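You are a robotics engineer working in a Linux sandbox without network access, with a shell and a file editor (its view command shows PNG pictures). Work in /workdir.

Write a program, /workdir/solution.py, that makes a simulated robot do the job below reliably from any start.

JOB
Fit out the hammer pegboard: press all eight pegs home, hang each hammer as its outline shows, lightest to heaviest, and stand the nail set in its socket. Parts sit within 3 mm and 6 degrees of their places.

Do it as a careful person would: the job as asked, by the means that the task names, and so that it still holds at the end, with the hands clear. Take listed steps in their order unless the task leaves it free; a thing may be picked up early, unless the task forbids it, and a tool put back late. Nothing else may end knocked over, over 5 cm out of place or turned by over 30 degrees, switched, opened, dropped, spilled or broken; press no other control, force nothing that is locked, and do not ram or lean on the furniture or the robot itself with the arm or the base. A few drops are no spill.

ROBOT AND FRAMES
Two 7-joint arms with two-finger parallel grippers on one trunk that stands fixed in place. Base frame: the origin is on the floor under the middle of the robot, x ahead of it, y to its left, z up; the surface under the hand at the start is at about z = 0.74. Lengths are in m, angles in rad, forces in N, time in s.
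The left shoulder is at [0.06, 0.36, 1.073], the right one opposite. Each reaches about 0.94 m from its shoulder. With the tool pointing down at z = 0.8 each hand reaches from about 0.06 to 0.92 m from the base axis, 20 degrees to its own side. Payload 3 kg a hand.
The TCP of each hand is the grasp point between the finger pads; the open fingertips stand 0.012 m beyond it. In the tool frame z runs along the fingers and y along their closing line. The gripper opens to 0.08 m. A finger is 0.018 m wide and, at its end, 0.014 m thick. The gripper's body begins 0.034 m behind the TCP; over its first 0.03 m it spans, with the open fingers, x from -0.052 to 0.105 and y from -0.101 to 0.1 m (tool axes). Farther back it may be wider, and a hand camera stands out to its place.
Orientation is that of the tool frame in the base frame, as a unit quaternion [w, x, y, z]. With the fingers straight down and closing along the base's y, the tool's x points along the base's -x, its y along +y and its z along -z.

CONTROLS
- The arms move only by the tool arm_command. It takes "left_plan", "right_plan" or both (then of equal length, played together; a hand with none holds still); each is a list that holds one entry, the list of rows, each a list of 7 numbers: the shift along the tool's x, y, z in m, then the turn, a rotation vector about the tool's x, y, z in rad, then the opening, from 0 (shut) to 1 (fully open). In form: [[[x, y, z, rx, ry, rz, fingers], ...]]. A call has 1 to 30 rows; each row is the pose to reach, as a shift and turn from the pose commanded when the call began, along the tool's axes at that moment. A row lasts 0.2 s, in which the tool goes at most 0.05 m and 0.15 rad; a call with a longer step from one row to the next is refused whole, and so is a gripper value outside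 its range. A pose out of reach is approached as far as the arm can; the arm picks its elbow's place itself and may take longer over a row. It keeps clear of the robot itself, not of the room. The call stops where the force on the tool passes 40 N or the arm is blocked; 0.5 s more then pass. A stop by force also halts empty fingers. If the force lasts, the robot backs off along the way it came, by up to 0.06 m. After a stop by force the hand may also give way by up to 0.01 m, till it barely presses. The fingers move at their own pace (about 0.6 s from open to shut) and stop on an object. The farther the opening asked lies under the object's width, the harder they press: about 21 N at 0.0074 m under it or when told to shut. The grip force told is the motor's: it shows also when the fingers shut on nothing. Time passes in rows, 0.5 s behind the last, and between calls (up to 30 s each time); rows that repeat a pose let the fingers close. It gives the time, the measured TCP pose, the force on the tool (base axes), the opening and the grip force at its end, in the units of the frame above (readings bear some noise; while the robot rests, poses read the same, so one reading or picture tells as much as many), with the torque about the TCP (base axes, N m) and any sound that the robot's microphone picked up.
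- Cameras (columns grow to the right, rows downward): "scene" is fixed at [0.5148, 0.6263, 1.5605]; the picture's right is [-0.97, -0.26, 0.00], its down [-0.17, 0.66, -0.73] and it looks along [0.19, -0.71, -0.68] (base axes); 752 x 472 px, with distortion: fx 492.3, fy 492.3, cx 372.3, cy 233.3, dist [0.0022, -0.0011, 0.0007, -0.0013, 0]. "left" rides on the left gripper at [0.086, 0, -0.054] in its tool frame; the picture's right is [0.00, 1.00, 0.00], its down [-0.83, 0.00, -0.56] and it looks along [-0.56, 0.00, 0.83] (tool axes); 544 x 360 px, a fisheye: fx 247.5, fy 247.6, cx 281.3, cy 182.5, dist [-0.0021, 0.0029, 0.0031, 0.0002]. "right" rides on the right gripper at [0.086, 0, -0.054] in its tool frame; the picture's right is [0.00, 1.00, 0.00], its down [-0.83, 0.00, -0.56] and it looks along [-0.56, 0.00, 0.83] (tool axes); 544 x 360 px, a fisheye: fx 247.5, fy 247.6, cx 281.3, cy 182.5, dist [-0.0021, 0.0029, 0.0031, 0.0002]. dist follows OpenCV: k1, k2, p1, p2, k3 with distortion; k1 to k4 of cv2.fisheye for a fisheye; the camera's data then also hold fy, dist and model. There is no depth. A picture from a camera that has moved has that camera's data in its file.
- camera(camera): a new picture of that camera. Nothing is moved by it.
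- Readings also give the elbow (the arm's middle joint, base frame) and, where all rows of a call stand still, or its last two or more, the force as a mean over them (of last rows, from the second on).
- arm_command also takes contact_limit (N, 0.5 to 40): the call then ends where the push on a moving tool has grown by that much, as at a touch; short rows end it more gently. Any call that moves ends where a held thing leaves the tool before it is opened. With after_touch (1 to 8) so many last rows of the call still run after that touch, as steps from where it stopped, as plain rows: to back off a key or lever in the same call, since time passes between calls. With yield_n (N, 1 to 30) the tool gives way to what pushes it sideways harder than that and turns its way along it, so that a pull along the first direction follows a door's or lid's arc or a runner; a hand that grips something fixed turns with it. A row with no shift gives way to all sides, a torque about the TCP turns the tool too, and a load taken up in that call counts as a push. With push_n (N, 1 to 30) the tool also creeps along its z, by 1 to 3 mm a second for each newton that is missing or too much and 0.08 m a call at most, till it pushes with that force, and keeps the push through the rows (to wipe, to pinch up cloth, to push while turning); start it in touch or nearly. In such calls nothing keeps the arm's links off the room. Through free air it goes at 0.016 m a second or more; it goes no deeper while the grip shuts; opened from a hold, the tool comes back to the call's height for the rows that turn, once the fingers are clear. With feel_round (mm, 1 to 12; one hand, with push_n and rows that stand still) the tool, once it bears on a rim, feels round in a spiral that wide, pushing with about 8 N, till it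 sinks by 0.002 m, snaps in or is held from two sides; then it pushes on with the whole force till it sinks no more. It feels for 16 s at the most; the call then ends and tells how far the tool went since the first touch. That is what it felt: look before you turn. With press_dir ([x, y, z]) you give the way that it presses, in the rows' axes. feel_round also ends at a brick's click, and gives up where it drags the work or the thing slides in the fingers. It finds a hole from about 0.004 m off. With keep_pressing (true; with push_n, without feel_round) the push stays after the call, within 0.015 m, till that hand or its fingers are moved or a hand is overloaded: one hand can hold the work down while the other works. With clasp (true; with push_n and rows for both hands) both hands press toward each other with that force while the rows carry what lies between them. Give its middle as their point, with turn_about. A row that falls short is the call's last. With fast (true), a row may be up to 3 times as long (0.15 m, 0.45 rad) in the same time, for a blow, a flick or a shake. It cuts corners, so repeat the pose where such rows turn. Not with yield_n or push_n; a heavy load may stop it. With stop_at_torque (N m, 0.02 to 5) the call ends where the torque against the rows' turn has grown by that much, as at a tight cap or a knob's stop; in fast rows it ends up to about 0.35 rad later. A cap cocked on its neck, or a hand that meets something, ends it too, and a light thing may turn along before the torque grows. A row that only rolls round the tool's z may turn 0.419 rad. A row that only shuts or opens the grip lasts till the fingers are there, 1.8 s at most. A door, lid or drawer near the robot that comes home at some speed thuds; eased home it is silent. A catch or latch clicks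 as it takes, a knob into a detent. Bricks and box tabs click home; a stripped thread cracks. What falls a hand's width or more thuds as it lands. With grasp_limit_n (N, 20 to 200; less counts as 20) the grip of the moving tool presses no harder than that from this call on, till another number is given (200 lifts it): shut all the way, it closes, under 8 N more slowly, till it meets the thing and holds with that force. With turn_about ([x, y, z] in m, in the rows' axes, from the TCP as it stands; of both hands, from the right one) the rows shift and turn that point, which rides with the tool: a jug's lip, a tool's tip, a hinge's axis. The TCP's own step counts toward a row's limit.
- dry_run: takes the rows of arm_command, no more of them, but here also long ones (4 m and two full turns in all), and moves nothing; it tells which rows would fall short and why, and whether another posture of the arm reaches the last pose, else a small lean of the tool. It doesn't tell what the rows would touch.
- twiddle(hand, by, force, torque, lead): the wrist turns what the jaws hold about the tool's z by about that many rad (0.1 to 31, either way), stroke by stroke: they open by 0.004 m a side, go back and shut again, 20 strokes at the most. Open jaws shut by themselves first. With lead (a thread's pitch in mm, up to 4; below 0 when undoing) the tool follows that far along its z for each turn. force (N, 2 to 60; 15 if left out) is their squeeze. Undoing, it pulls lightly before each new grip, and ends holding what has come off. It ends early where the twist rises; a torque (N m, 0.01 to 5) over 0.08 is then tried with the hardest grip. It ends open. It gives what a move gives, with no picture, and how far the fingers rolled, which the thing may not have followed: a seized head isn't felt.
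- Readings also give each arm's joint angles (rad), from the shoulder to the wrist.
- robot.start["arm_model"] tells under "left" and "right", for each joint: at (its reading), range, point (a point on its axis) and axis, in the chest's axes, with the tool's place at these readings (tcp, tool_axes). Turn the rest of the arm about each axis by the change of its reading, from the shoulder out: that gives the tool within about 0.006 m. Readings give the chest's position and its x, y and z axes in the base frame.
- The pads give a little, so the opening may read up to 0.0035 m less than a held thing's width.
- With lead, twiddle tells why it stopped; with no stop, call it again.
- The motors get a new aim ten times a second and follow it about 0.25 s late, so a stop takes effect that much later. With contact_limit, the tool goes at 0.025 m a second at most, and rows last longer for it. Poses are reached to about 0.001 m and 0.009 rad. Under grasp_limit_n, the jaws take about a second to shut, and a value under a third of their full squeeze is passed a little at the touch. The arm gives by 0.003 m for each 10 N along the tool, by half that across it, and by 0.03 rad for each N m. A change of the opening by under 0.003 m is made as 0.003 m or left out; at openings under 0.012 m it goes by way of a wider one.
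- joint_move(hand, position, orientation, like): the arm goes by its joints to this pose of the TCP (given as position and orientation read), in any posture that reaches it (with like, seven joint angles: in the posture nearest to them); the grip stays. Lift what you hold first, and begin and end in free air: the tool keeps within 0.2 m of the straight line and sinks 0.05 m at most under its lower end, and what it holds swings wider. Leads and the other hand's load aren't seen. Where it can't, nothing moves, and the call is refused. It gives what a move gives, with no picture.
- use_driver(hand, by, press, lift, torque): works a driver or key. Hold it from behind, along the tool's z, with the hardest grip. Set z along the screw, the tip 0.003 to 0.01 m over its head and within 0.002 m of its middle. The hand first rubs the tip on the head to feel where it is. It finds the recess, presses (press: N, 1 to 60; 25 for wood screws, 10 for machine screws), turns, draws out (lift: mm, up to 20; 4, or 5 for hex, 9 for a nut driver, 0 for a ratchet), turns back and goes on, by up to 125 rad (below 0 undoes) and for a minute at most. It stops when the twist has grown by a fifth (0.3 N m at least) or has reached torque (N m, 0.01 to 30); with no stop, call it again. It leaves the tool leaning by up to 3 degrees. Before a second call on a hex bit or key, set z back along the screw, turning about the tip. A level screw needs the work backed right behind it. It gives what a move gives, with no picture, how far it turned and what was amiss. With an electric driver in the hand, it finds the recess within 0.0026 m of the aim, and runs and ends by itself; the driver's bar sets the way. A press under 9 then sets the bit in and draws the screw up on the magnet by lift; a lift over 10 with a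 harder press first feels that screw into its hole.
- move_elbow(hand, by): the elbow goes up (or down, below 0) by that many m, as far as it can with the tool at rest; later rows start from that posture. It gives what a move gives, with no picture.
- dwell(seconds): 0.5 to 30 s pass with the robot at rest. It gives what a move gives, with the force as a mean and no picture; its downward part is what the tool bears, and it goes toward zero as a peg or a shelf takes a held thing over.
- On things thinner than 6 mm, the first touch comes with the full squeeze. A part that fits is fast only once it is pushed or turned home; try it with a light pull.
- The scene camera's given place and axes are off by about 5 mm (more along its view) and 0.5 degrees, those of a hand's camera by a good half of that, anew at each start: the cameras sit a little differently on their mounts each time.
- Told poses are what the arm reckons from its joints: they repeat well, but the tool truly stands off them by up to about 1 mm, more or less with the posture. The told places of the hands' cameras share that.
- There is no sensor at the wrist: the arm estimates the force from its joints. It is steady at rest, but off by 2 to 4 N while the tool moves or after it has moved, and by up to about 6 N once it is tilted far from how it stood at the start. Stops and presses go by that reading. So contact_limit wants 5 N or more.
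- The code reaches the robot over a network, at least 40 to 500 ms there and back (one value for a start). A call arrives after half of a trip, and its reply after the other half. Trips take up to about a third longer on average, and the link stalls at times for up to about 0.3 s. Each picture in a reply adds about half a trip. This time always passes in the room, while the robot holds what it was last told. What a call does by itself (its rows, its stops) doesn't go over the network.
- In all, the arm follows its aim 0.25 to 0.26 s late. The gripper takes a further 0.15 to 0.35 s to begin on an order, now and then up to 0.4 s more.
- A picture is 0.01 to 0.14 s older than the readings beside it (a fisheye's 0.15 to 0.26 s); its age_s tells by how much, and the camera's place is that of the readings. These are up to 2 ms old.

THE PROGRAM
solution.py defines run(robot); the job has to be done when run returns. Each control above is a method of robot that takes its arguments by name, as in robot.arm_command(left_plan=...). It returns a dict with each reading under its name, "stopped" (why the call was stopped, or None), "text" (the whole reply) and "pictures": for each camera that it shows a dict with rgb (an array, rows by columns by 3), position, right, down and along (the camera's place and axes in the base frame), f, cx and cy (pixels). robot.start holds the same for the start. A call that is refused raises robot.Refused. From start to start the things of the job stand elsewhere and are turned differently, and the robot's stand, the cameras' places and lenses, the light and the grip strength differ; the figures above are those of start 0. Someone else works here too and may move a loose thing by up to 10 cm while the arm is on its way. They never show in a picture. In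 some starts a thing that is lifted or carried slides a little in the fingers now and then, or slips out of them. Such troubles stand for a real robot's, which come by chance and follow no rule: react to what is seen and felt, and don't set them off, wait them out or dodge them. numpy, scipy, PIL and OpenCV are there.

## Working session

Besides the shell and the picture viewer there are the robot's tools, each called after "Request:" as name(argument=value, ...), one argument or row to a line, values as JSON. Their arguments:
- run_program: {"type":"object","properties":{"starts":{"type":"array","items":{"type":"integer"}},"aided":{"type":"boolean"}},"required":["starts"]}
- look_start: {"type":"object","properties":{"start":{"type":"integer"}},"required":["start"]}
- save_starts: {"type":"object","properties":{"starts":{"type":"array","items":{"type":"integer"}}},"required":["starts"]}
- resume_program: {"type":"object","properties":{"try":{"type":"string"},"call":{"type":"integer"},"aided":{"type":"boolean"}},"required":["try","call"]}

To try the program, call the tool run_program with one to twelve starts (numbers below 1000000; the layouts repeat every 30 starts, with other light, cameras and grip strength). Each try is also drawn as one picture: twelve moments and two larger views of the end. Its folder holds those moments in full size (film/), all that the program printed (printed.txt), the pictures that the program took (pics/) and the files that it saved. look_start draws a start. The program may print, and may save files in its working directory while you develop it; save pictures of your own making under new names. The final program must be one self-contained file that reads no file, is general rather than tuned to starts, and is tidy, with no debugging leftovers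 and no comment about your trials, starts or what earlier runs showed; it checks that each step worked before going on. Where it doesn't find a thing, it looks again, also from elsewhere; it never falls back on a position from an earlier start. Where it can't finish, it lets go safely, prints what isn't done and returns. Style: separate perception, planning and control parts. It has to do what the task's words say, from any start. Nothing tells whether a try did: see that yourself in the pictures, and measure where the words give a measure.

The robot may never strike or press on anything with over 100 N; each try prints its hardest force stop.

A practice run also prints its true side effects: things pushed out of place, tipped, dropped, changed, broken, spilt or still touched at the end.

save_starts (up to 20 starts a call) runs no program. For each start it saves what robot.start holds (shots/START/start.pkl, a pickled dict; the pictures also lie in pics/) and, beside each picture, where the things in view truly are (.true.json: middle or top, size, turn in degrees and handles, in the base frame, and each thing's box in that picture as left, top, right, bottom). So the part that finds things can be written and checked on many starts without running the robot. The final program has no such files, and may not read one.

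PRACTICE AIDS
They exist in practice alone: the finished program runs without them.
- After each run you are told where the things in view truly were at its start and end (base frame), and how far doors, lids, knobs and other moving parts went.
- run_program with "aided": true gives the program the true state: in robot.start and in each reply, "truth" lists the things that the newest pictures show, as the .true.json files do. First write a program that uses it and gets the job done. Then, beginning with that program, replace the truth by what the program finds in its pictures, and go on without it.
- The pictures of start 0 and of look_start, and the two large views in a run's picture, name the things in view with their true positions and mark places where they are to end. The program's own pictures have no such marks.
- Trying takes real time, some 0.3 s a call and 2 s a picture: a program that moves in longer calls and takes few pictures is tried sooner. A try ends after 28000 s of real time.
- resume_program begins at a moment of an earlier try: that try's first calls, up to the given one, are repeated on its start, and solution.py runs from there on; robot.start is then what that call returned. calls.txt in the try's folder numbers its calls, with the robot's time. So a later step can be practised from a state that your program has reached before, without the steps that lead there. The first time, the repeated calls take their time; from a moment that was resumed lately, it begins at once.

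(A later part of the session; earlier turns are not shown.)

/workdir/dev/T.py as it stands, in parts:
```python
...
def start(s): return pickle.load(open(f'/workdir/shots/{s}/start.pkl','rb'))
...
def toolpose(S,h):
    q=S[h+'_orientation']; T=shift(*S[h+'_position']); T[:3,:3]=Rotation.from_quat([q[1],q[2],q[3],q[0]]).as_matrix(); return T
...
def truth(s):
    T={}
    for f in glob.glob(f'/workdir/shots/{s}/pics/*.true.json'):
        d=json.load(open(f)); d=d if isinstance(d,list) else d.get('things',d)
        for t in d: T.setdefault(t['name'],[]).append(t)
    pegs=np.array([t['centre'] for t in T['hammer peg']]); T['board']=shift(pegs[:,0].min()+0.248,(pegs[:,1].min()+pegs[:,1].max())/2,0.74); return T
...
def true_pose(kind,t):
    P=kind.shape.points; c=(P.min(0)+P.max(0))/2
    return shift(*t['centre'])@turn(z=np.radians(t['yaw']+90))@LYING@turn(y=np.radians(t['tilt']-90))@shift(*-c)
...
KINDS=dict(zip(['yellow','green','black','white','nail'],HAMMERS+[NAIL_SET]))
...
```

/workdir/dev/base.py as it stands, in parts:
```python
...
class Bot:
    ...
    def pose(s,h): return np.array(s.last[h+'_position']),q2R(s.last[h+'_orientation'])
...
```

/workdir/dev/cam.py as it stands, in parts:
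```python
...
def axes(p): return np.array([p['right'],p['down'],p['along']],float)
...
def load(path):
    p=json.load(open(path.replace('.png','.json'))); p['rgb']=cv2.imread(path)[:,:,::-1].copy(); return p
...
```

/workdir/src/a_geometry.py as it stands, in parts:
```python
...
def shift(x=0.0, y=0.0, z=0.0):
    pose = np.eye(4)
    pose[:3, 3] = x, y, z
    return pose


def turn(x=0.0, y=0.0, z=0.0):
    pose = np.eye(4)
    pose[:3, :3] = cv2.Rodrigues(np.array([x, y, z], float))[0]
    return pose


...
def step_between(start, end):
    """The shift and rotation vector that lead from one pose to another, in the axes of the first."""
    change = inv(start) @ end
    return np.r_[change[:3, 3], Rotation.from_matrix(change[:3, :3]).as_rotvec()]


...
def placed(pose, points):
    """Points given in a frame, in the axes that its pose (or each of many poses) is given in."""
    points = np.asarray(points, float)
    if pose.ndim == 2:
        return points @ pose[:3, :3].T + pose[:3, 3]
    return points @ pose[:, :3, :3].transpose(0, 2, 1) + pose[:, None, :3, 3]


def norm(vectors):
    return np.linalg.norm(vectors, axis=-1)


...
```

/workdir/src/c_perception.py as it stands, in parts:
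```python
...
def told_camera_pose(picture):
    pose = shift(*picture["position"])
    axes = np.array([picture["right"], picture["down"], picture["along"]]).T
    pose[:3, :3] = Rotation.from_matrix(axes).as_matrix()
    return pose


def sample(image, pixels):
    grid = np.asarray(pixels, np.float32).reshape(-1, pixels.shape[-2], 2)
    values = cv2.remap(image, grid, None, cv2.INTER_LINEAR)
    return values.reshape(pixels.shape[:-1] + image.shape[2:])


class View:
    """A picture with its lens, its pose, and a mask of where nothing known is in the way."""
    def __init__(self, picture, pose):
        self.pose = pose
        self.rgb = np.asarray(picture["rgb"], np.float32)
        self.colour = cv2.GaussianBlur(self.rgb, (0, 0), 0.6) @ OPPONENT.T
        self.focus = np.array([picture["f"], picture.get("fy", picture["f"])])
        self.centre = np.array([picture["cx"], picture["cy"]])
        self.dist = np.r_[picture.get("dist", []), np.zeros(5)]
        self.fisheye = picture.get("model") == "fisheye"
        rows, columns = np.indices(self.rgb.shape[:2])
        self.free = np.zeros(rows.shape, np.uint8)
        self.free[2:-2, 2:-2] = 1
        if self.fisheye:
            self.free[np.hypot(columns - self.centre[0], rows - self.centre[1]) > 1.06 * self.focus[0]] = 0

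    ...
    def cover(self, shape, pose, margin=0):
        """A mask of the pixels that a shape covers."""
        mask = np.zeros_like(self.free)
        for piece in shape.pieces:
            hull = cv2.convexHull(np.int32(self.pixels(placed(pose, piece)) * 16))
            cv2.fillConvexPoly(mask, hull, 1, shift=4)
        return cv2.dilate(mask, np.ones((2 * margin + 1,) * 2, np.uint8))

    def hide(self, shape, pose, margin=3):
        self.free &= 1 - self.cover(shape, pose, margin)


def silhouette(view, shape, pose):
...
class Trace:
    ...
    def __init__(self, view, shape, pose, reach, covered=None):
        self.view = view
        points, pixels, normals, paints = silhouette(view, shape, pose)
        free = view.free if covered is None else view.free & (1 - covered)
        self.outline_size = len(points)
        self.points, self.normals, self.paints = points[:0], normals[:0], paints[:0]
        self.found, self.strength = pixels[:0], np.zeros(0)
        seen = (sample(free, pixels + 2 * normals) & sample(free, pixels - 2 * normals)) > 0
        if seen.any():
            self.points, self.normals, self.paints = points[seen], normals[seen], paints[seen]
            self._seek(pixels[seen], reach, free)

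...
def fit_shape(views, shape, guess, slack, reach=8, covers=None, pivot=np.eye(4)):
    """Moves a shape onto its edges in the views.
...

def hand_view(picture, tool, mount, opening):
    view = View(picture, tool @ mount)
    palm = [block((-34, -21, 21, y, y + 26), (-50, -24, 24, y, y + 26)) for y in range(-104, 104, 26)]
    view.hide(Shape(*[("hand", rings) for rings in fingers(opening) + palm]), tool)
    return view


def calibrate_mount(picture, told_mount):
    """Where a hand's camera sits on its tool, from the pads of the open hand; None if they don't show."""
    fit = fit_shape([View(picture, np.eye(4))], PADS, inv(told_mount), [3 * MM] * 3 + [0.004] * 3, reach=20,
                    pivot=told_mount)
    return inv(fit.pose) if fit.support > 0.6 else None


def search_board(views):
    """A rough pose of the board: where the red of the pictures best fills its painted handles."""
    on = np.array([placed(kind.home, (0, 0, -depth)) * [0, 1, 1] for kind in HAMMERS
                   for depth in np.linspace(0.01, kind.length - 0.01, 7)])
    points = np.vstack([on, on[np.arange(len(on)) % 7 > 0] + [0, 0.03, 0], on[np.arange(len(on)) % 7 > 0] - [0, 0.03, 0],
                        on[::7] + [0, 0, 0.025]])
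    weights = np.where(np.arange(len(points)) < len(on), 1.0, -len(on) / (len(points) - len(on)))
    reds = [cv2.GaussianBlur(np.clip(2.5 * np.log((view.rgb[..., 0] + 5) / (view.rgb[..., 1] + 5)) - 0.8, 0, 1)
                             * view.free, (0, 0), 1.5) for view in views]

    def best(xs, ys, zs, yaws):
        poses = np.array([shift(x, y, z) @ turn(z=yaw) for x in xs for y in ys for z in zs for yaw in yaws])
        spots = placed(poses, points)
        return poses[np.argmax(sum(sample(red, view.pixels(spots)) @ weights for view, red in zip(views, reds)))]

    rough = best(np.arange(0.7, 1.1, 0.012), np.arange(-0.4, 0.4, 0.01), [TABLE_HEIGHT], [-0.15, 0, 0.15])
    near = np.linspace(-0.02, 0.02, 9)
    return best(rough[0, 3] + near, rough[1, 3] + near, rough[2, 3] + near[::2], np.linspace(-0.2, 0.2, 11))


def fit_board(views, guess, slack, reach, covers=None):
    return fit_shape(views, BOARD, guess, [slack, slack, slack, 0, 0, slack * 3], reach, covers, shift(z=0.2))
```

View /workdir/view/a.png

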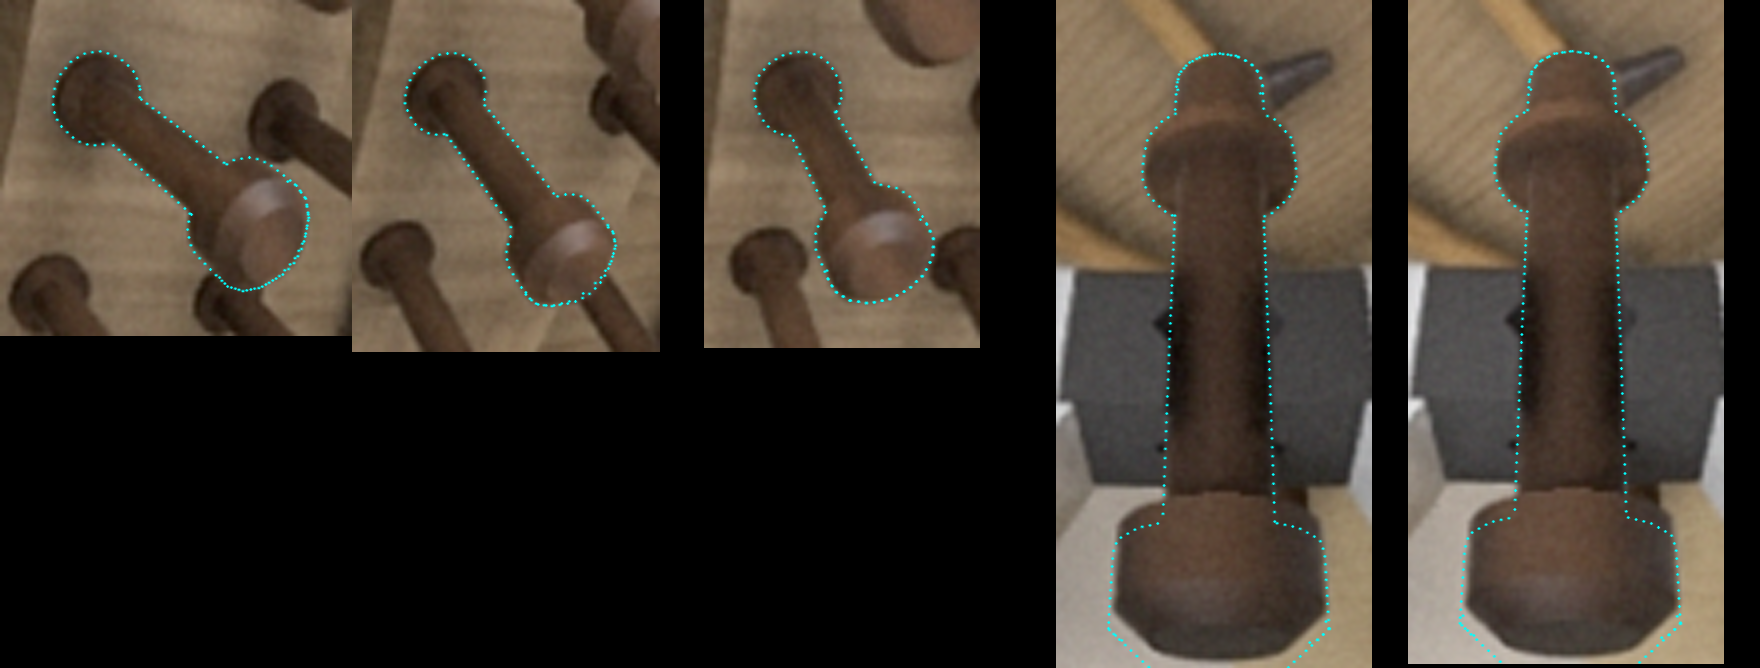

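```bash
cd /workdir/src; cat > b_models.py <<'E'


# ======================================================================================
# Models
#
# The board's frame stands on the table under the board's face, in line with the middle
# of the peg rack: x into the board, y to the left, z up. A part's frame is at its top
# (head, knob or cap) with z pointing out of that top; a hanging hammer has the board's axes.
# ======================================================================================

class Shape:
    """A union of convex pieces, each spanning two neighbouring rings of a painted section."""

    def __init__(self, *sections):
        self.sections = sections
        self.pieces = [np.vstack(rings[k:k + 2]) for _, rings in sections for k in range(len(rings) - 1)]
        self.paints = [paint for paint, rings in sections for _ in range(len(rings) - 1)]
        self.points = np.vstack(self.pieces)


def oval(squareness):
    """A unit ring: a circle at squareness 2, more and more a square above that."""
    angle = np.linspace(0, 2 * np.pi, 16, endpoint=False)
    circle = np.c_[np.cos(angle), np.sin(angle)]
    return np.sign(circle) * np.abs(circle) ** (2 / squareness)


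def rod(stations, flatten=1.0, squareness=2):
    """Rings along -z from (distance from the top, radius)."""
    ring = oval(squareness)
    return np.array([np.c_[ring * [flatten * radius, radius], np.full(len(ring), -depth)]
                     for depth, radius in stations]) * MM


def head(stations):
    """Rings along y from (y, top, bottom, half thickness, squareness)."""
    rings = []
    for y, top, bottom, half, squareness in stations:
        across, up = oval(squareness).T
        rings.append(np.c_[across * half, np.full(len(up), y), (up * (bottom - top) - top - bottom) / 2])
    return np.array(rings) * MM


def block(*stations):
    """Oblong rings along z from (z, x from, x to, y from, y to)."""
    return np.array([[(x0, y0, z), (x1, y0, z), (x1, y1, z), (x0, y1, z)] for z, x0, x1, y0, y1 in stations]) * MM


def skin(rings, spacing):
    """Points over the sides of a section, about a spacing apart."""
    patches = []
    for near, far in zip(rings, rings[1:]):
        for ring in np.linspace(near, far, 2 + int(norm(far - near).max() / spacing)):
            patches += [np.linspace(a, b, 1 + int(norm(b - a) / spacing), endpoint=False)
                        for a, b in zip(ring, np.roll(ring, 1, axis=0))]
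    points = np.vstack(patches)
    return points[np.unique(np.round(points / (spacing / 2)), axis=0, return_index=True)[1]]


@dataclass(eq=False)
class Kind:
    """What is known of a part before it is seen."""
    name: str
    shape: Shape
    badge: str            # the paint that gives it away
    length: float
    width: float          # between the pads
    rest_height: float    # of its axis, lying on a top
    balance: float        # distance of the centre of mass from the top
    home: np.ndarray = None    # in the board's frame

    def __post_init__(self):
        self.skin = np.vstack([skin(rings, 6 * MM) for _, rings in self.shape.sections])


def hammer_kind(name, colour, y, balance, head_stations, handle):
    shape = Shape(("steel", head(head_stations)), ("ash", rod(handle[:3], 0.8, 2.5)),
                  (colour, rod(handle[2:], 0.8, 2.5)))
    half = max(station[3] for station in head_stations) * MM
    return Kind(name, shape, colour, handle[-1][0] * MM, 2 * handle[1][1] * MM, half, balance * MM,
                shift(-COLLAR - half - 1.5 * MM, y * MM, 289.2 * MM))


COLLAR = 3 * MM
HAMMERS = [
    hammer_kind("4 oz tack hammer", "yellow", 199.3, 55,
                [(42.6, 5.2, 13, 4, 3), (24, 1.9, 16.8, 7.4, 3), (10, 0.7, 18.3, 8.8, 3), (-8, 0, 18, 9, 3),
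                 (-35.1, 1.9, 15.5, 6.8, 3)],
                [(17, 8.3), (73, 7.2), (112.5, 8.6), (140, 9), (175, 9.2), (221, 10.6), (225, 9)]),
    hammer_kind("8 oz curved claw hammer", "green", 86.2, 60,
                [(47.8, 1.7, 23.4, 11, 2), (36.5, 1.4, 23.7, 11.2, 2), (25, 4.7, 19.5, 7.5, 2),
                 (13.5, 3.6, 20.5, 8.5, 2), (13.3, 3, 36.5, 10.5, 4), (10, 0.1, 36.5, 11, 5),
                 (-8.5, 0.1, 36.5, 11, 5), (-14.7, 2.8, 36.5, 10.5, 4), (-14.9, 2.8, 20.8, 10, 4),
                 (-20, 5.4, 21, 10, 4), (-24.7, 8.2, 24, 10, 4), (-32.8, 16, 30.1, 10, 4),
                 (-38.8, 25.4, 37.4, 9.5, 4), (-43.7, 35.7, 44.4, 9, 4), (-47.3, 48, 49.4, 8, 4)],
                [(35, 11), (79, 9.6), (125, 11.5), (160, 12), (200, 12.4), (245, 14.4), (250, 12)]),
    hammer_kind("12 oz straight claw hammer", "black", -53.9, 60,
                [(59.7, 1.8, 27, 12.6, 2), (37, 1.3, 27.3, 13, 2), (24.9, 6, 24.5, 9.3, 2), (14.8, 2.2, 27.1, 12, 2),
                 (14.6, 0.1, 37.9, 11.5, 5), (-12, 0.1, 37.9, 11.5, 5), (-14.7, 1.7, 37.9, 11.5, 5),
                 (-14.9, 1.8, 18.2, 11, 4), (-26.5, 4.4, 17.6, 11, 4), (-38.2, 8.8, 19.1, 11, 4),
                 (-54.3, 18.4, 23.7, 10.5, 4), (-63.1, 25.3, 26.5, 9, 4)],
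                [(36, 11.3), (85, 10), (129, 11.9), (165, 12.4), (208, 12.8), (253, 14.5), (258, 12.3)]),
    hammer_kind("16 oz cross peen hammer", "white", -177.7, 52,
                [(33, 6.7, 28, 11, 3), (30.3, 2.9, 32.3, 14.7, 3), (22.7, 0.9, 33.2, 16, 3.5),
                 (-14.1, 0.1, 33.3, 16, 4), (-25.5, 5.6, 32.8, 14.5, 3.5), (-33.5, 12, 31.4, 12, 3),
                 (-37.2, 16.7, 27.6, 8, 3)],
                [(32, 11), (74, 9.5), (120, 11.6), (155, 12.2), (192, 12.4), (235, 14.3), (240, 12.2)]),
]
PEG = Kind("peg", Shape(("walnut", rod([(0, 6), (3, 9), (10, 9)])), ("walnut", rod([(9, 5), (56, 5)])),
                        ("walnut", rod([(55, 9), (58, 9)])), ("walnut", rod([(57, 5.5), (69, 5.5), (72, 3.5)]))),
           "walnut", 72 * MM, 10 * MM, 9 * MM, 32 * MM)
SEATED_PEG = Shape(*PEG.shape.sections[:3])
PEG_STANDS_OUT = 58 * MM
NAIL_SET = Kind("nail set", Shape(("red", rod([(0, 5.5), (22, 5.5)], squareness=12)),
                                  ("steel", rod([(21, 4), (75, 4), (104, 1.1)]))),
                "red", 104 * MM, 11 * MM, 5 * MM, 40 * MM, shift(-30 * MM, -244.4 * MM, 190 * MM))

# Each paint as the logarithm of its colour over the table's: brightness, red-green, yellow-blue.
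TINTS = {"yellow": (0.04, 0.04, 0.86), "green": (-0.27, -0.57, -0.26), "black": (-0.62, -0.12, -0.3),
         "white": (0.58, -0.12, -0.26), "ash": (0.09, 0.08, 0.19), "steel": (-0.5, -0.05, -0.19),
         "red": (-0.31, 0.67, 0.25), "walnut": (-0.55, 0.16, 0.08)}

HOLES = np.array([(0, 221, 266.2), (0, 178.9, 266.5), (0, 110.3, 264.6), (0, 63.2, 260.4), (0, -28.8, 260.1),
                  (0, -77.8, 266.7), (0, -154.2, 251), (0, -200.2, 250.9)]) * MM
PEG_HOMES = [shift(*hole) @ turn(y=-np.pi / 2) @ shift(z=PEG_STANDS_OUT) for hole in HOLES]
RACK_PLACES = [shift((-248 + 42 * row) * MM, side * MM, 78 * MM) for side in (24, -24) for row in range(4)]
SOCKET = block((77, -44.5, 0, -261, -227.6), (134.5, -44.5, 0, -261, -227.6))
SOCKET_TOP = SOCKET[..., 2].max()

# What shows on the board's face: the painted outlines, the holes and the socket.
BOARD = Shape(*[("outline", placed(kind.home, rings) * [0, 1, 1])
                for kind in HAMMERS for _, rings in kind.shape.sections],
              *[("hole", hole + rod([(0, 5.9)] * 2)[..., ::-1]) for hole in HOLES], ("socket", SOCKET))

TABLE_HEIGHT = 0.74
TABLE = block((-60, -355, 22, -1100, 395), (0, -355, 22, -1100, 395))
RACK = block((0, -266, 0, -40, 40), (20, -266, 0, -40, 40))
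FURNITURE = {
    "table": TABLE, "rack": RACK, "socket": SOCKET,
    "rack's foot": block((0, -266, -104, -55, 55), (4, -266, -104, -55, 55)),
    "wall": block((-700, 20, 200, -1500, 1500), (1200, 20, 200, -1500, 1500)),
    "board": block((0, 0, 22, -277, 265), (345, 0, 22, -277, 265)),
    "cradle": block((0, -214, -157, -381, -358), (18, -214, -157, -381, -358)),
    "other work": block((0, -330, 0, -1100, -465), (50, -330, 0, -1100, -465)),
    "other tools": block((0, -330, 0, -1100, -640), (150, -330, 0, -1100, -640)),
    "poster": block((0, -80, 22, -1100, -495), (330, -80, 22, -1100, -495)),
}

# The dark finger pads of the open hand as its camera sees them, in the tool's frame.
PAD_RIM = np.array([(8, 49.9, 10.7), (8, 38.6, 10.5), (-1, 38, 9.4), (-6, 39.1, 8.1), (-10, 40.6, -4.2),
                    (-10, 49.3, -4.1), (8, 49.6, -4.6)]) * MM
PADS = Shape(*[("pad", [PAD_RIM * [1, side, 1]] * 2) for side in (1, -1)])

FULL_OPENING = 0.08
PALM_DEPTH = 34 * MM
FINGER = block((12, -9, 9, 0, 13), (-5, -9, 9, 0, 15), (-22, -10.5, 10.5, 0, 26), (-34, -10.5, 10.5, 0, 26))
HAND_BODY = [block((-34, 0, 0, -80, 80), (-34, -21, 21, -101, 101), (-60, -26, 26, -103, 103),
                   (-100, -32, 32, -95, 95)),
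             block((-47, -52, -22, -32, 32), (-85, -52, -22, -32, 32)),
             block((-47, 88, 100, -18, 18), (-68, 72, 114, -18, 18), (-90, 30, 100, -18, 18))]
PALM_EDGE = Shape(*[("hand", block((-34, -21, 21, y, y + 26), (-50, -24, 24, y, y + 26)))
                    for y in range(-104, 104, 26)])


def fingers(points, opening):
    """Points of one finger, for both fingers at an opening."""
    return [(points + [0, opening / 2, 0]) * [1, side, 1] for side in (1, -1)]


@dataclass(eq=False)
class Part:
    kind: Kind
    pose: np.ndarray = None    # in the base frame; None while it is held or lost
    home: np.ndarray = None    # in the board's frame, once it is there
    seated: bool = False       # a peg with its tenon in a hole

    @property
    def shape(self):
        return SEATED_PEG if self.seated else self.kind.shape


@dataclass
class Scene:
    board: np.ndarray
    parts: list

    def standing(self, without=()):
        return [part for part in self.parts if part.pose is not None and part not in without]
E
python - <<'E'
s=open('c_perception.py').read()
a=s.index('def hand_view'); b=s.index('def calibrate_mount')
s=s[:a]+'''def hand_view(picture, tool, mount, opening):
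    """A hand camera's view; its mask leaves out the palm, and its fingers are noted apart."""
    view = View(picture, tool @ mount)
    view.free &= 1 - view.cover(PALM_EDGE, tool, 3)
    view.fingers = view.cover(Shape(*[("hand", rings) for rings in fingers(FINGER, opening)]), tool, 2)
    return view


'''+s[b:]
s=s.replace('''
    def hide(self, shape, pose, margin=3):
        self.free &= 1 - self.cover(shape, pose, margin)
''','''
    def screened(self, parts):
        """A mask of what the fingers and these parts hide."""
        mask = self.fingers.copy()
        for part in parts:
            mask |= self.cover(part.shape, part.pose, 3)
        return mask
''')
s=s.replace('''        self.free[2:-2, 2:-2] = 1
''','''        self.fingers = self.free.copy()
        self.free[2:-2, 2:-2] = 1
''')
s=s.replace("free = view.free if covered is None else view.free & (1 - covered)","free = view.free & (1 - (view.fingers if covered is None else covered))")
s=s.replace("* view.free, (0, 0), 1.5)","* (view.free > view.fingers), (0, 0), 1.5)")
s+='''

LYING = turn(y=np.pi / 2)
TINT_AXES = np.array([[1 / 3, 1 / 3, 1 / 3], [1, -1, 0], [0.5, 0.5, -1]], np.float32)
TINT_SCALE = np.array([0.35, 0.08, 0.15], np.float32)


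def tints(view, board):
    """The view's colours measured against the table's own, or None if it shows too little of the table."""
    logs = np.log(cv2.GaussianBlur(view.rgb, (0, 0), 0.8) + 5) @ TINT_AXES.T
    pixels = view.pixels(placed(board, np.mgrid[-0.34:-0.02:0.01, -0.45:0.38:0.01, 0:1].reshape(3, -1).T))[None]
    seen = sample(np.uint8(view.free > view.fingers), pixels)[0] > 0
    return logs - np.median(sample(logs, pixels)[0][seen], axis=0) if seen.sum() > 200 else None


def likeness(tint, paint):
    wanted = np.float32(TINTS[paint]) / TINT_SCALE
    return np.clip(1.15 - 1.3 * norm(tint / TINT_SCALE - wanted) / norm(wanted), 0, 1).astype(np.float32)


def search_lying(view, board, kind, height, covered):
    """Rough poses of a part that lies on a top of that height: where its paints show and their surround doesn't."""
    tint = tints(view, board)
    if tint is None:
        return []
    cell, corner = 3 * MM, np.array([-0.42, -0.64])
    grid = np.mgrid[0:148, 0:350].transpose(1, 2, 0) * cell + corner
    pixels = view.pixels(placed(board, np.dstack([grid, np.full(grid.shape[:2], height + kind.rest_height)])))
    free = sample(np.uint8(view.free > covered), pixels)
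    maps = {paint: sample(likeness(tint, paint), pixels) * free for paint in set(kind.shape.paints)}

    probes = []
    for paint, rings in kind.shape.sections:
        middles = np.vstack([np.linspace(a, b, 1 + int(norm(b - a) / 0.012), endpoint=False)
                             for a, b in zip(rings.mean(1), rings.mean(1)[1:])])
        if abs(middles[:, 1]).max() > 0.01:
            middles = middles[abs(middles[:, 1]) < 0.03]
        probes.append((paint, middles, 1.0 if paint == kind.badge else 0.4))
    badge = np.vstack([middles for paint, middles, _ in probes if paint == kind.badge])
    anchor = badge.mean(0)
    ends = np.array([badge[0] + [0, 0, 0.01], badge[-1] - [0, 0, 0.02]]).repeat(len(badge) // 3 + 1, axis=0)
    aside = [0, kind.width / 2 + 0.011, 0]
    probes = [probe for probe in probes if probe[0] != kind.badge] + [
        (kind.badge, badge, 1.0), (kind.badge, np.vstack([badge + aside, badge - aside, ends]), -1.0)]

    cells = np.argwhere(maps[kind.badge] > 0.35)
    cells = cells[np.argsort(-maps[kind.badge][tuple(cells.T)])][::1 + len(cells) // 700]
    if not len(cells):
        return []
    headings = np.array([turn(z=angle) @ LYING @ shift(*-anchor) for angle in np.radians(np.arange(0, 360, 3))])
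    scores = sum(weight * sample(maps[paint], (cells[:, None, None] + placed(headings, points)[..., :2] / cell)
                                 .reshape(len(cells), -1, 2)[..., ::-1]).reshape(len(cells), len(headings), -1).mean(2)
                 for paint, points, weight in probes)
    poses = []
    while len(poses) < 3 and scores.max() > 0.3:
        at, heading = np.unravel_index(scores.argmax(), scores.shape)
        poses.append(board @ shift(*(cells[at] * cell + corner), height + kind.rest_height) @ headings[heading])
        scores[np.ix_(norm(cells - cells[at]) * cell < kind.length / 3,
                      headings[:, :3, 2] @ headings[heading, :3, 2] > 0)] = 0
    return poses
'''
open('c_perception.py','w').write(s)
E
cd ../dev; cat > p7.py <<'E'
exec(open('T.py').read())
cams=pickle.load(open('startcams.pkl','rb')); E={}
for s in range(0,30):
    S=start(s); T=truth(s); V=[]; t0=time.time()
    for h in('left','right'):
        p=S['pictures'][h]; tool=toolpose(S,h); m=calibrate_mount(p,inv(tool)@told_camera_pose(p)); V.append(hand_view(p,tool,m,0.08))
    B=fit_board(V,T['board'],0.01,6).pose; o=''
    for n,K in KINDS.items():
        t=[T[m][0] for m in T if n in m][0]; p=true_pose(K,t)
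        G=[g for v in V for g in search_lying(v,B,K,0.011*(n=='nail'),v.fingers)]
        F=[fit_shape(V,K.shape,g,[.002,.01,.01,.06,.01,0],6,pivot=shift(z=-K.length/2)) for g in G]
        if not F: o+=f' {n} NONE'; continue
        F.sort(key=lambda f:-f.support); e=step_between(p@shift(z=-K.balance),F[0].pose@shift(z=-K.balance)); E.setdefault(n,[]).append(e)
        o+=f' | {n} {len(F)} {norm(e[:3])*1000:.1f}mm {np.degrees(norm(e[3:])):.1f} s={F[0].support:.2f} x={max([f.support for f in F if norm(step_between(F[0].pose,f.pose)[:3])>0.01],default=0):.2f}'
    print(s,o,round(time.time()-t0,1))
for n in E: print(n,np.median(E[n],0)*1000,np.std(E[n],0)*1000)
E
python p7.py
```

```text
0  | yellow 4 3.0mm 0.3 s=0.92 x=0.40 | green 4 2.7mm 0.6 s=0.85 x=0.39 | black 6 2.5mm 0.4 s=0.86 x=0.40 | white 6 4.6mm 0.9 s=0.79 x=0.41 | nail 6 4.3mm 0.1 s=0.91 x=0.33 5.9
1  | yellow 4 3.4mm 0.1 s=0.92 x=0.36 | green 4 3.7mm 0.3 s=0.79 x=0.38 | black 6 3.1mm 0.8 s=0.85 x=0.33 | white 6 4.4mm 1.2 s=0.78 x=0.40 | nail 6 6.5mm 0.4 s=0.82 x=0.24 3.5
2  | yellow 4 2.2mm 0.1 s=0.94 x=0.41 | green 4 2.1mm 0.5 s=0.82 x=0.37 | black 6 1.6mm 0.4 s=0.79 x=0.37 | white 6 3.6mm 1.2 s=0.71 x=0.38 | nail 6 1.7mm 0.1 s=0.88 x=0.30 3.7
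3  | yellow 4 2.3mm 0.4 s=0.93 x=0.38 | green 4 3.9mm 0.2 s=0.88 x=0.33 | black 6 3.7mm 0.5 s=0.84 x=0.42 | white 6 3.5mm 1.1 s=0.73 x=0.34 | nail 6 4.1mm 0.4 s=0.86 x=0.34 3.3
4  | yellow 4 0.6mm 0.5 s=0.85 x=0.41 | green 4 2.5mm 0.1 s=0.86 x=0.37 | black 6 1.1mm 0.2 s=0.79 x=0.45 | white 6 1.1mm 0.9 s=0.80 x=0.46 | nail 6 3.6mm 0.4 s=0.90 x=0.36 3.2
5  | yellow 4 2.5mm 0.1 s=0.91 x=0.34 | green 4 1.7mm 0.2 s=0.81 x=0.34 | black 6 2.1mm 0.5 s=0.84 x=0.35 | white 6 3.3mm 1.2 s=0.68 x=0.37 | nail 6 4.3mm 0.5 s=0.90 x=0.29 3.7
6  | yellow 4 4.2mm 0.1 s=0.89 x=0.37 | green 4 3.0mm 0.2 s=0.86 x=0.40 | black 6 4.2mm 0.3 s=0.82 x=0.43 | white 6 7.3mm 1.3 s=0.72 x=0.68 | nail 6 6.4mm 0.2 s=0.95 x=0.33 3.2
7  | yellow 4 3.4mm 0.6 s=0.91 x=0.47 | green 4 2.8mm 0.2 s=0.82 x=0.40 | black 6 1.7mm 0.3 s=0.81 x=0.40 | white 6 4.7mm 1.2 s=0.77 x=0.37 | nail 6 4.4mm 0.5 s=0.95 x=0.33 4.6
8  | yellow 4 2.4mm 0.8 s=0.91 x=0.42 | green 5 2.8mm 0.5 s=0.82 x=0.39 | black 6 2.6mm 0.8 s=0.86 x=0.33 | white 6 3.6mm 1.0 s=0.69 x=0.30 | nail 6 5.1mm 0.5 s=0.92 x=0.33 4.8
9  | yellow 4 5.0mm 0.3 s=0.84 x=0.45 | green 4 1.9mm 0.4 s=0.84 x=0.38 | black 6 3.8mm 0.4 s=0.81 x=0.35 | white 6 2.3mm 1.1 s=0.68 x=0.37 | nail 6 3.8mm 0.1 s=0.88 x=0.43 6.1
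10  | yellow 4 2.7mm 0.7 s=0.88 x=0.46 | green 4 2.3mm 0.2 s=0.82 x=0.36 | black 6 1.6mm 0.2 s=0.84 x=0.45 | white 6 3.5mm 1.0 s=0.70 x=0.35 | nail 6 3.4mm 0.3 s=0.94 x=0.27 6.5
11  | yellow 4 3.1mm 0.1 s=0.90 x=0.40 | green 4 2.4mm 0.5 s=0.82 x=0.39 | black 6 3.5mm 0.6 s=0.87 x=0.38 | white 6 3.6mm 1.2 s=0.76 x=0.41 | nail 6 6.1mm 1.4 s=0.87 x=0.34 5.6
12  | yellow 4 3.0mm 0.9 s=0.88 x=0.41 | green 4 2.1mm 0.6 s=0.78 x=0.34 | black 6 1.4mm 0.2 s=0.84 x=0.44 | white 6 3.4mm 1.0 s=0.72 x=0.34 | nail 6 4.2mm 0.5 s=0.84 x=0.43 4.4
13  | yellow 4 1.1mm 0.1 s=0.81 x=0.38 | green 4 1.2mm 0.4 s=0.81 x=0.31 | black 6 1.3mm 0.5 s=0.75 x=0.33 | white 6 2.0mm 1.5 s=0.69 x=0.32 | nail 6 3.3mm 0.6 s=0.90 x=0.26 7.1
14  | yellow 4 1.0mm 0.3 s=0.91 x=0.47 | green 4 2.3mm 0.3 s=0.82 x=0.36 | black 6 3.4mm 0.2 s=0.76 x=0.41 | white 6 2.3mm 1.3 s=0.72 x=0.36 | nail 6 6.3mm 0.7 s=0.90 x=0.34 7.2
15  | yellow 4 3.3mm 0.7 s=0.90 x=0.37 | green 4 3.9mm 0.7 s=0.84 x=0.38 | black 6 3.1mm 0.6 s=0.87 x=0.43 | white 6 2.7mm 1.0 s=0.78 x=0.40 | nail 6 4.9mm 0.9 s=0.95 x=0.37 6.0
16  | yellow 4 7.9mm 0.1 s=0.83 x=0.81 | green 4 6.4mm 0.3 s=0.80 x=0.37 | black 6 5.9mm 0.2 s=0.69 x=0.38 | white 6 4.5mm 1.0 s=0.62 x=0.38 | nail 6 7.4mm 0.3 s=0.88 x=0.80 6.3
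17  | yellow 4 6.9mm 0.1 s=0.91 x=0.41 | green 4 6.0mm 0.2 s=0.81 x=0.33 | black 6 4.1mm 0.5 s=0.84 x=0.39 | white 6 7.3mm 1.1 s=0.74 x=0.43 | nail 6 10.2mm 0.2 s=0.91 x=0.32 5.0
18  | yellow 4 4.5mm 0.3 s=0.82 x=0.38 | green 4 6.9mm 0.4 s=0.74 x=0.36 | black 6 3.4mm 0.4 s=0.74 x=0.35 | white 6 8.5mm 1.1 s=0.68 x=0.39 | nail 6 4.5mm 1.5 s=0.85 x=0.34 4.9
19  | yellow 4 4.3mm 0.9 s=0.86 x=0.41 | green 4 2.8mm 0.2 s=0.80 x=0.39 | black 6 3.1mm 0.4 s=0.83 x=0.45 | white 6 5.3mm 1.2 s=0.67 x=0.38 | nail 6 4.8mm 0.3 s=0.92 x=0.36 3.7
20  | yellow 4 3.9mm 0.3 s=0.93 x=0.39 | green 4 6.0mm 0.5 s=0.86 x=0.37 | black 6 7.4mm 0.6 s=0.84 x=0.37 | white 6 2.5mm 1.0 s=0.69 x=0.33 | nail 6 7.3mm 0.9 s=0.89 x=0.27 3.9
21  | yellow 4 2.4mm 0.4 s=0.97 x=0.37 | green 4 1.7mm 0.3 s=0.83 x=0.36 | black 6 0.4mm 0.3 s=0.82 x=0.65 | white 6 3.4mm 1.1 s=0.77 x=0.34 | nail 6 3.6mm 0.2 s=0.83 x=0.29 4.3
22  | yellow 4 1.8mm 0.7 s=0.96 x=0.41 | green 4 0.6mm 0.1 s=0.88 x=0.40 | black 6 0.8mm 0.4 s=0.88 x=0.41 | white 6 1.4mm 1.1 s=0.81 x=0.40 | nail 6 3.5mm 0.4 s=0.90 x=0.42 4.3
23  | yellow 4 2.7mm 0.0 s=0.82 x=0.41 | green 4 2.3mm 0.5 s=0.77 x=0.35 | black 6 2.1mm 0.2 s=0.86 x=0.38 | white 6 3.2mm 1.0 s=0.80 x=0.39 | nail 6 8.6mm 0.2 s=0.78 x=0.68 4.1
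24  | yellow 4 1.3mm 0.9 s=0.90 x=0.41 | green 4 2.6mm 0.8 s=0.83 x=0.38 | black 6 2.2mm 0.4 s=0.84 x=0.36 | white 6 3.4mm 1.7 s=0.65 x=0.55 | nail 6 4.1mm 0.3 s=0.89 x=0.34 5.4
25  | yellow 4 4.6mm 0.9 s=0.87 x=0.41 | green 4 3.8mm 0.1 s=0.83 x=0.39 | black 6 4.0mm 0.5 s=0.87 x=0.37 | white 6 4.6mm 1.0 s=0.77 x=0.45 | nail 6 6.1mm 0.4 s=0.92 x=0.32 5.3
26  | yellow 4 2.9mm 0.3 s=0.91 x=0.39 | green 4 2.4mm 0.1 s=0.80 x=0.37 | black 6 3.9mm 0.4 s=0.80 x=0.46 | white 6 3.4mm 0.9 s=0.69 x=0.41 | nail 6 4.9mm 0.4 s=0.91 x=0.32 4.2
27  | yellow 4 3.4mm 0.2 s=0.92 x=0.41 | green 4 2.1mm 0.6 s=0.79 x=0.44 | black 6 2.3mm 0.3 s=0.83 x=0.61 | white 6 3.7mm 1.2 s=0.74 x=0.46 | nail 6 2.9mm 0.3 s=0.96 x=0.29 4.7
28  | yellow 4 5.2mm 0.1 s=0.88 x=0.39 | green 4 5.5mm 0.3 s=0.82 x=0.35 | black 6 5.2mm 0.3 s=0.89 x=0.35 | white 6 4.3mm 0.9 s=0.73 x=0.37 | nail 6 8.5mm 1.2 s=0.85 x=0.32 3.5
29  | yellow 4 3.9mm 0.2 s=0.96 x=0.43 | green 4 3.0mm 0.8 s=0.77 x=0.43 | black 6 2.2mm 0.6 s=0.82 x=0.40 | white 6 4.9mm 1.2 s=0.72 x=0.46 | nail 6 4.7mm 0.3 s=0.95 x=0.36 4.6
yellow [-1.0686 -0.8026 -1.4868  4.0518  0.0439 -0.0002] [1.8359 1.3235 2.3095 6.6869 1.5487 0.0151]
green [-0.0791 -0.8678 -0.9199  2.9617 -3.1537  0.0069] [2.1873 1.64   1.7638 5.366  1.6738 0.0466]
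black [ 0.8161 -0.7247 -0.4735  3.0416 -4.0904 -0.0034] [1.9812 1.3827 1.8305 5.7482 1.7834 0.0752]
white [-1.1627 -0.4527 -2.3199  4.3628 17.4857 -0.0255] [1.8205 1.5381 1.9229 7.5258 1.5209 0.0692]
nail [ 0.0059 -1.9035 -3.4943  6.5211 -0.1512  0.    ] [2.0754 1.6239 2.3119 7.357  0.2234 0.004 ]
```

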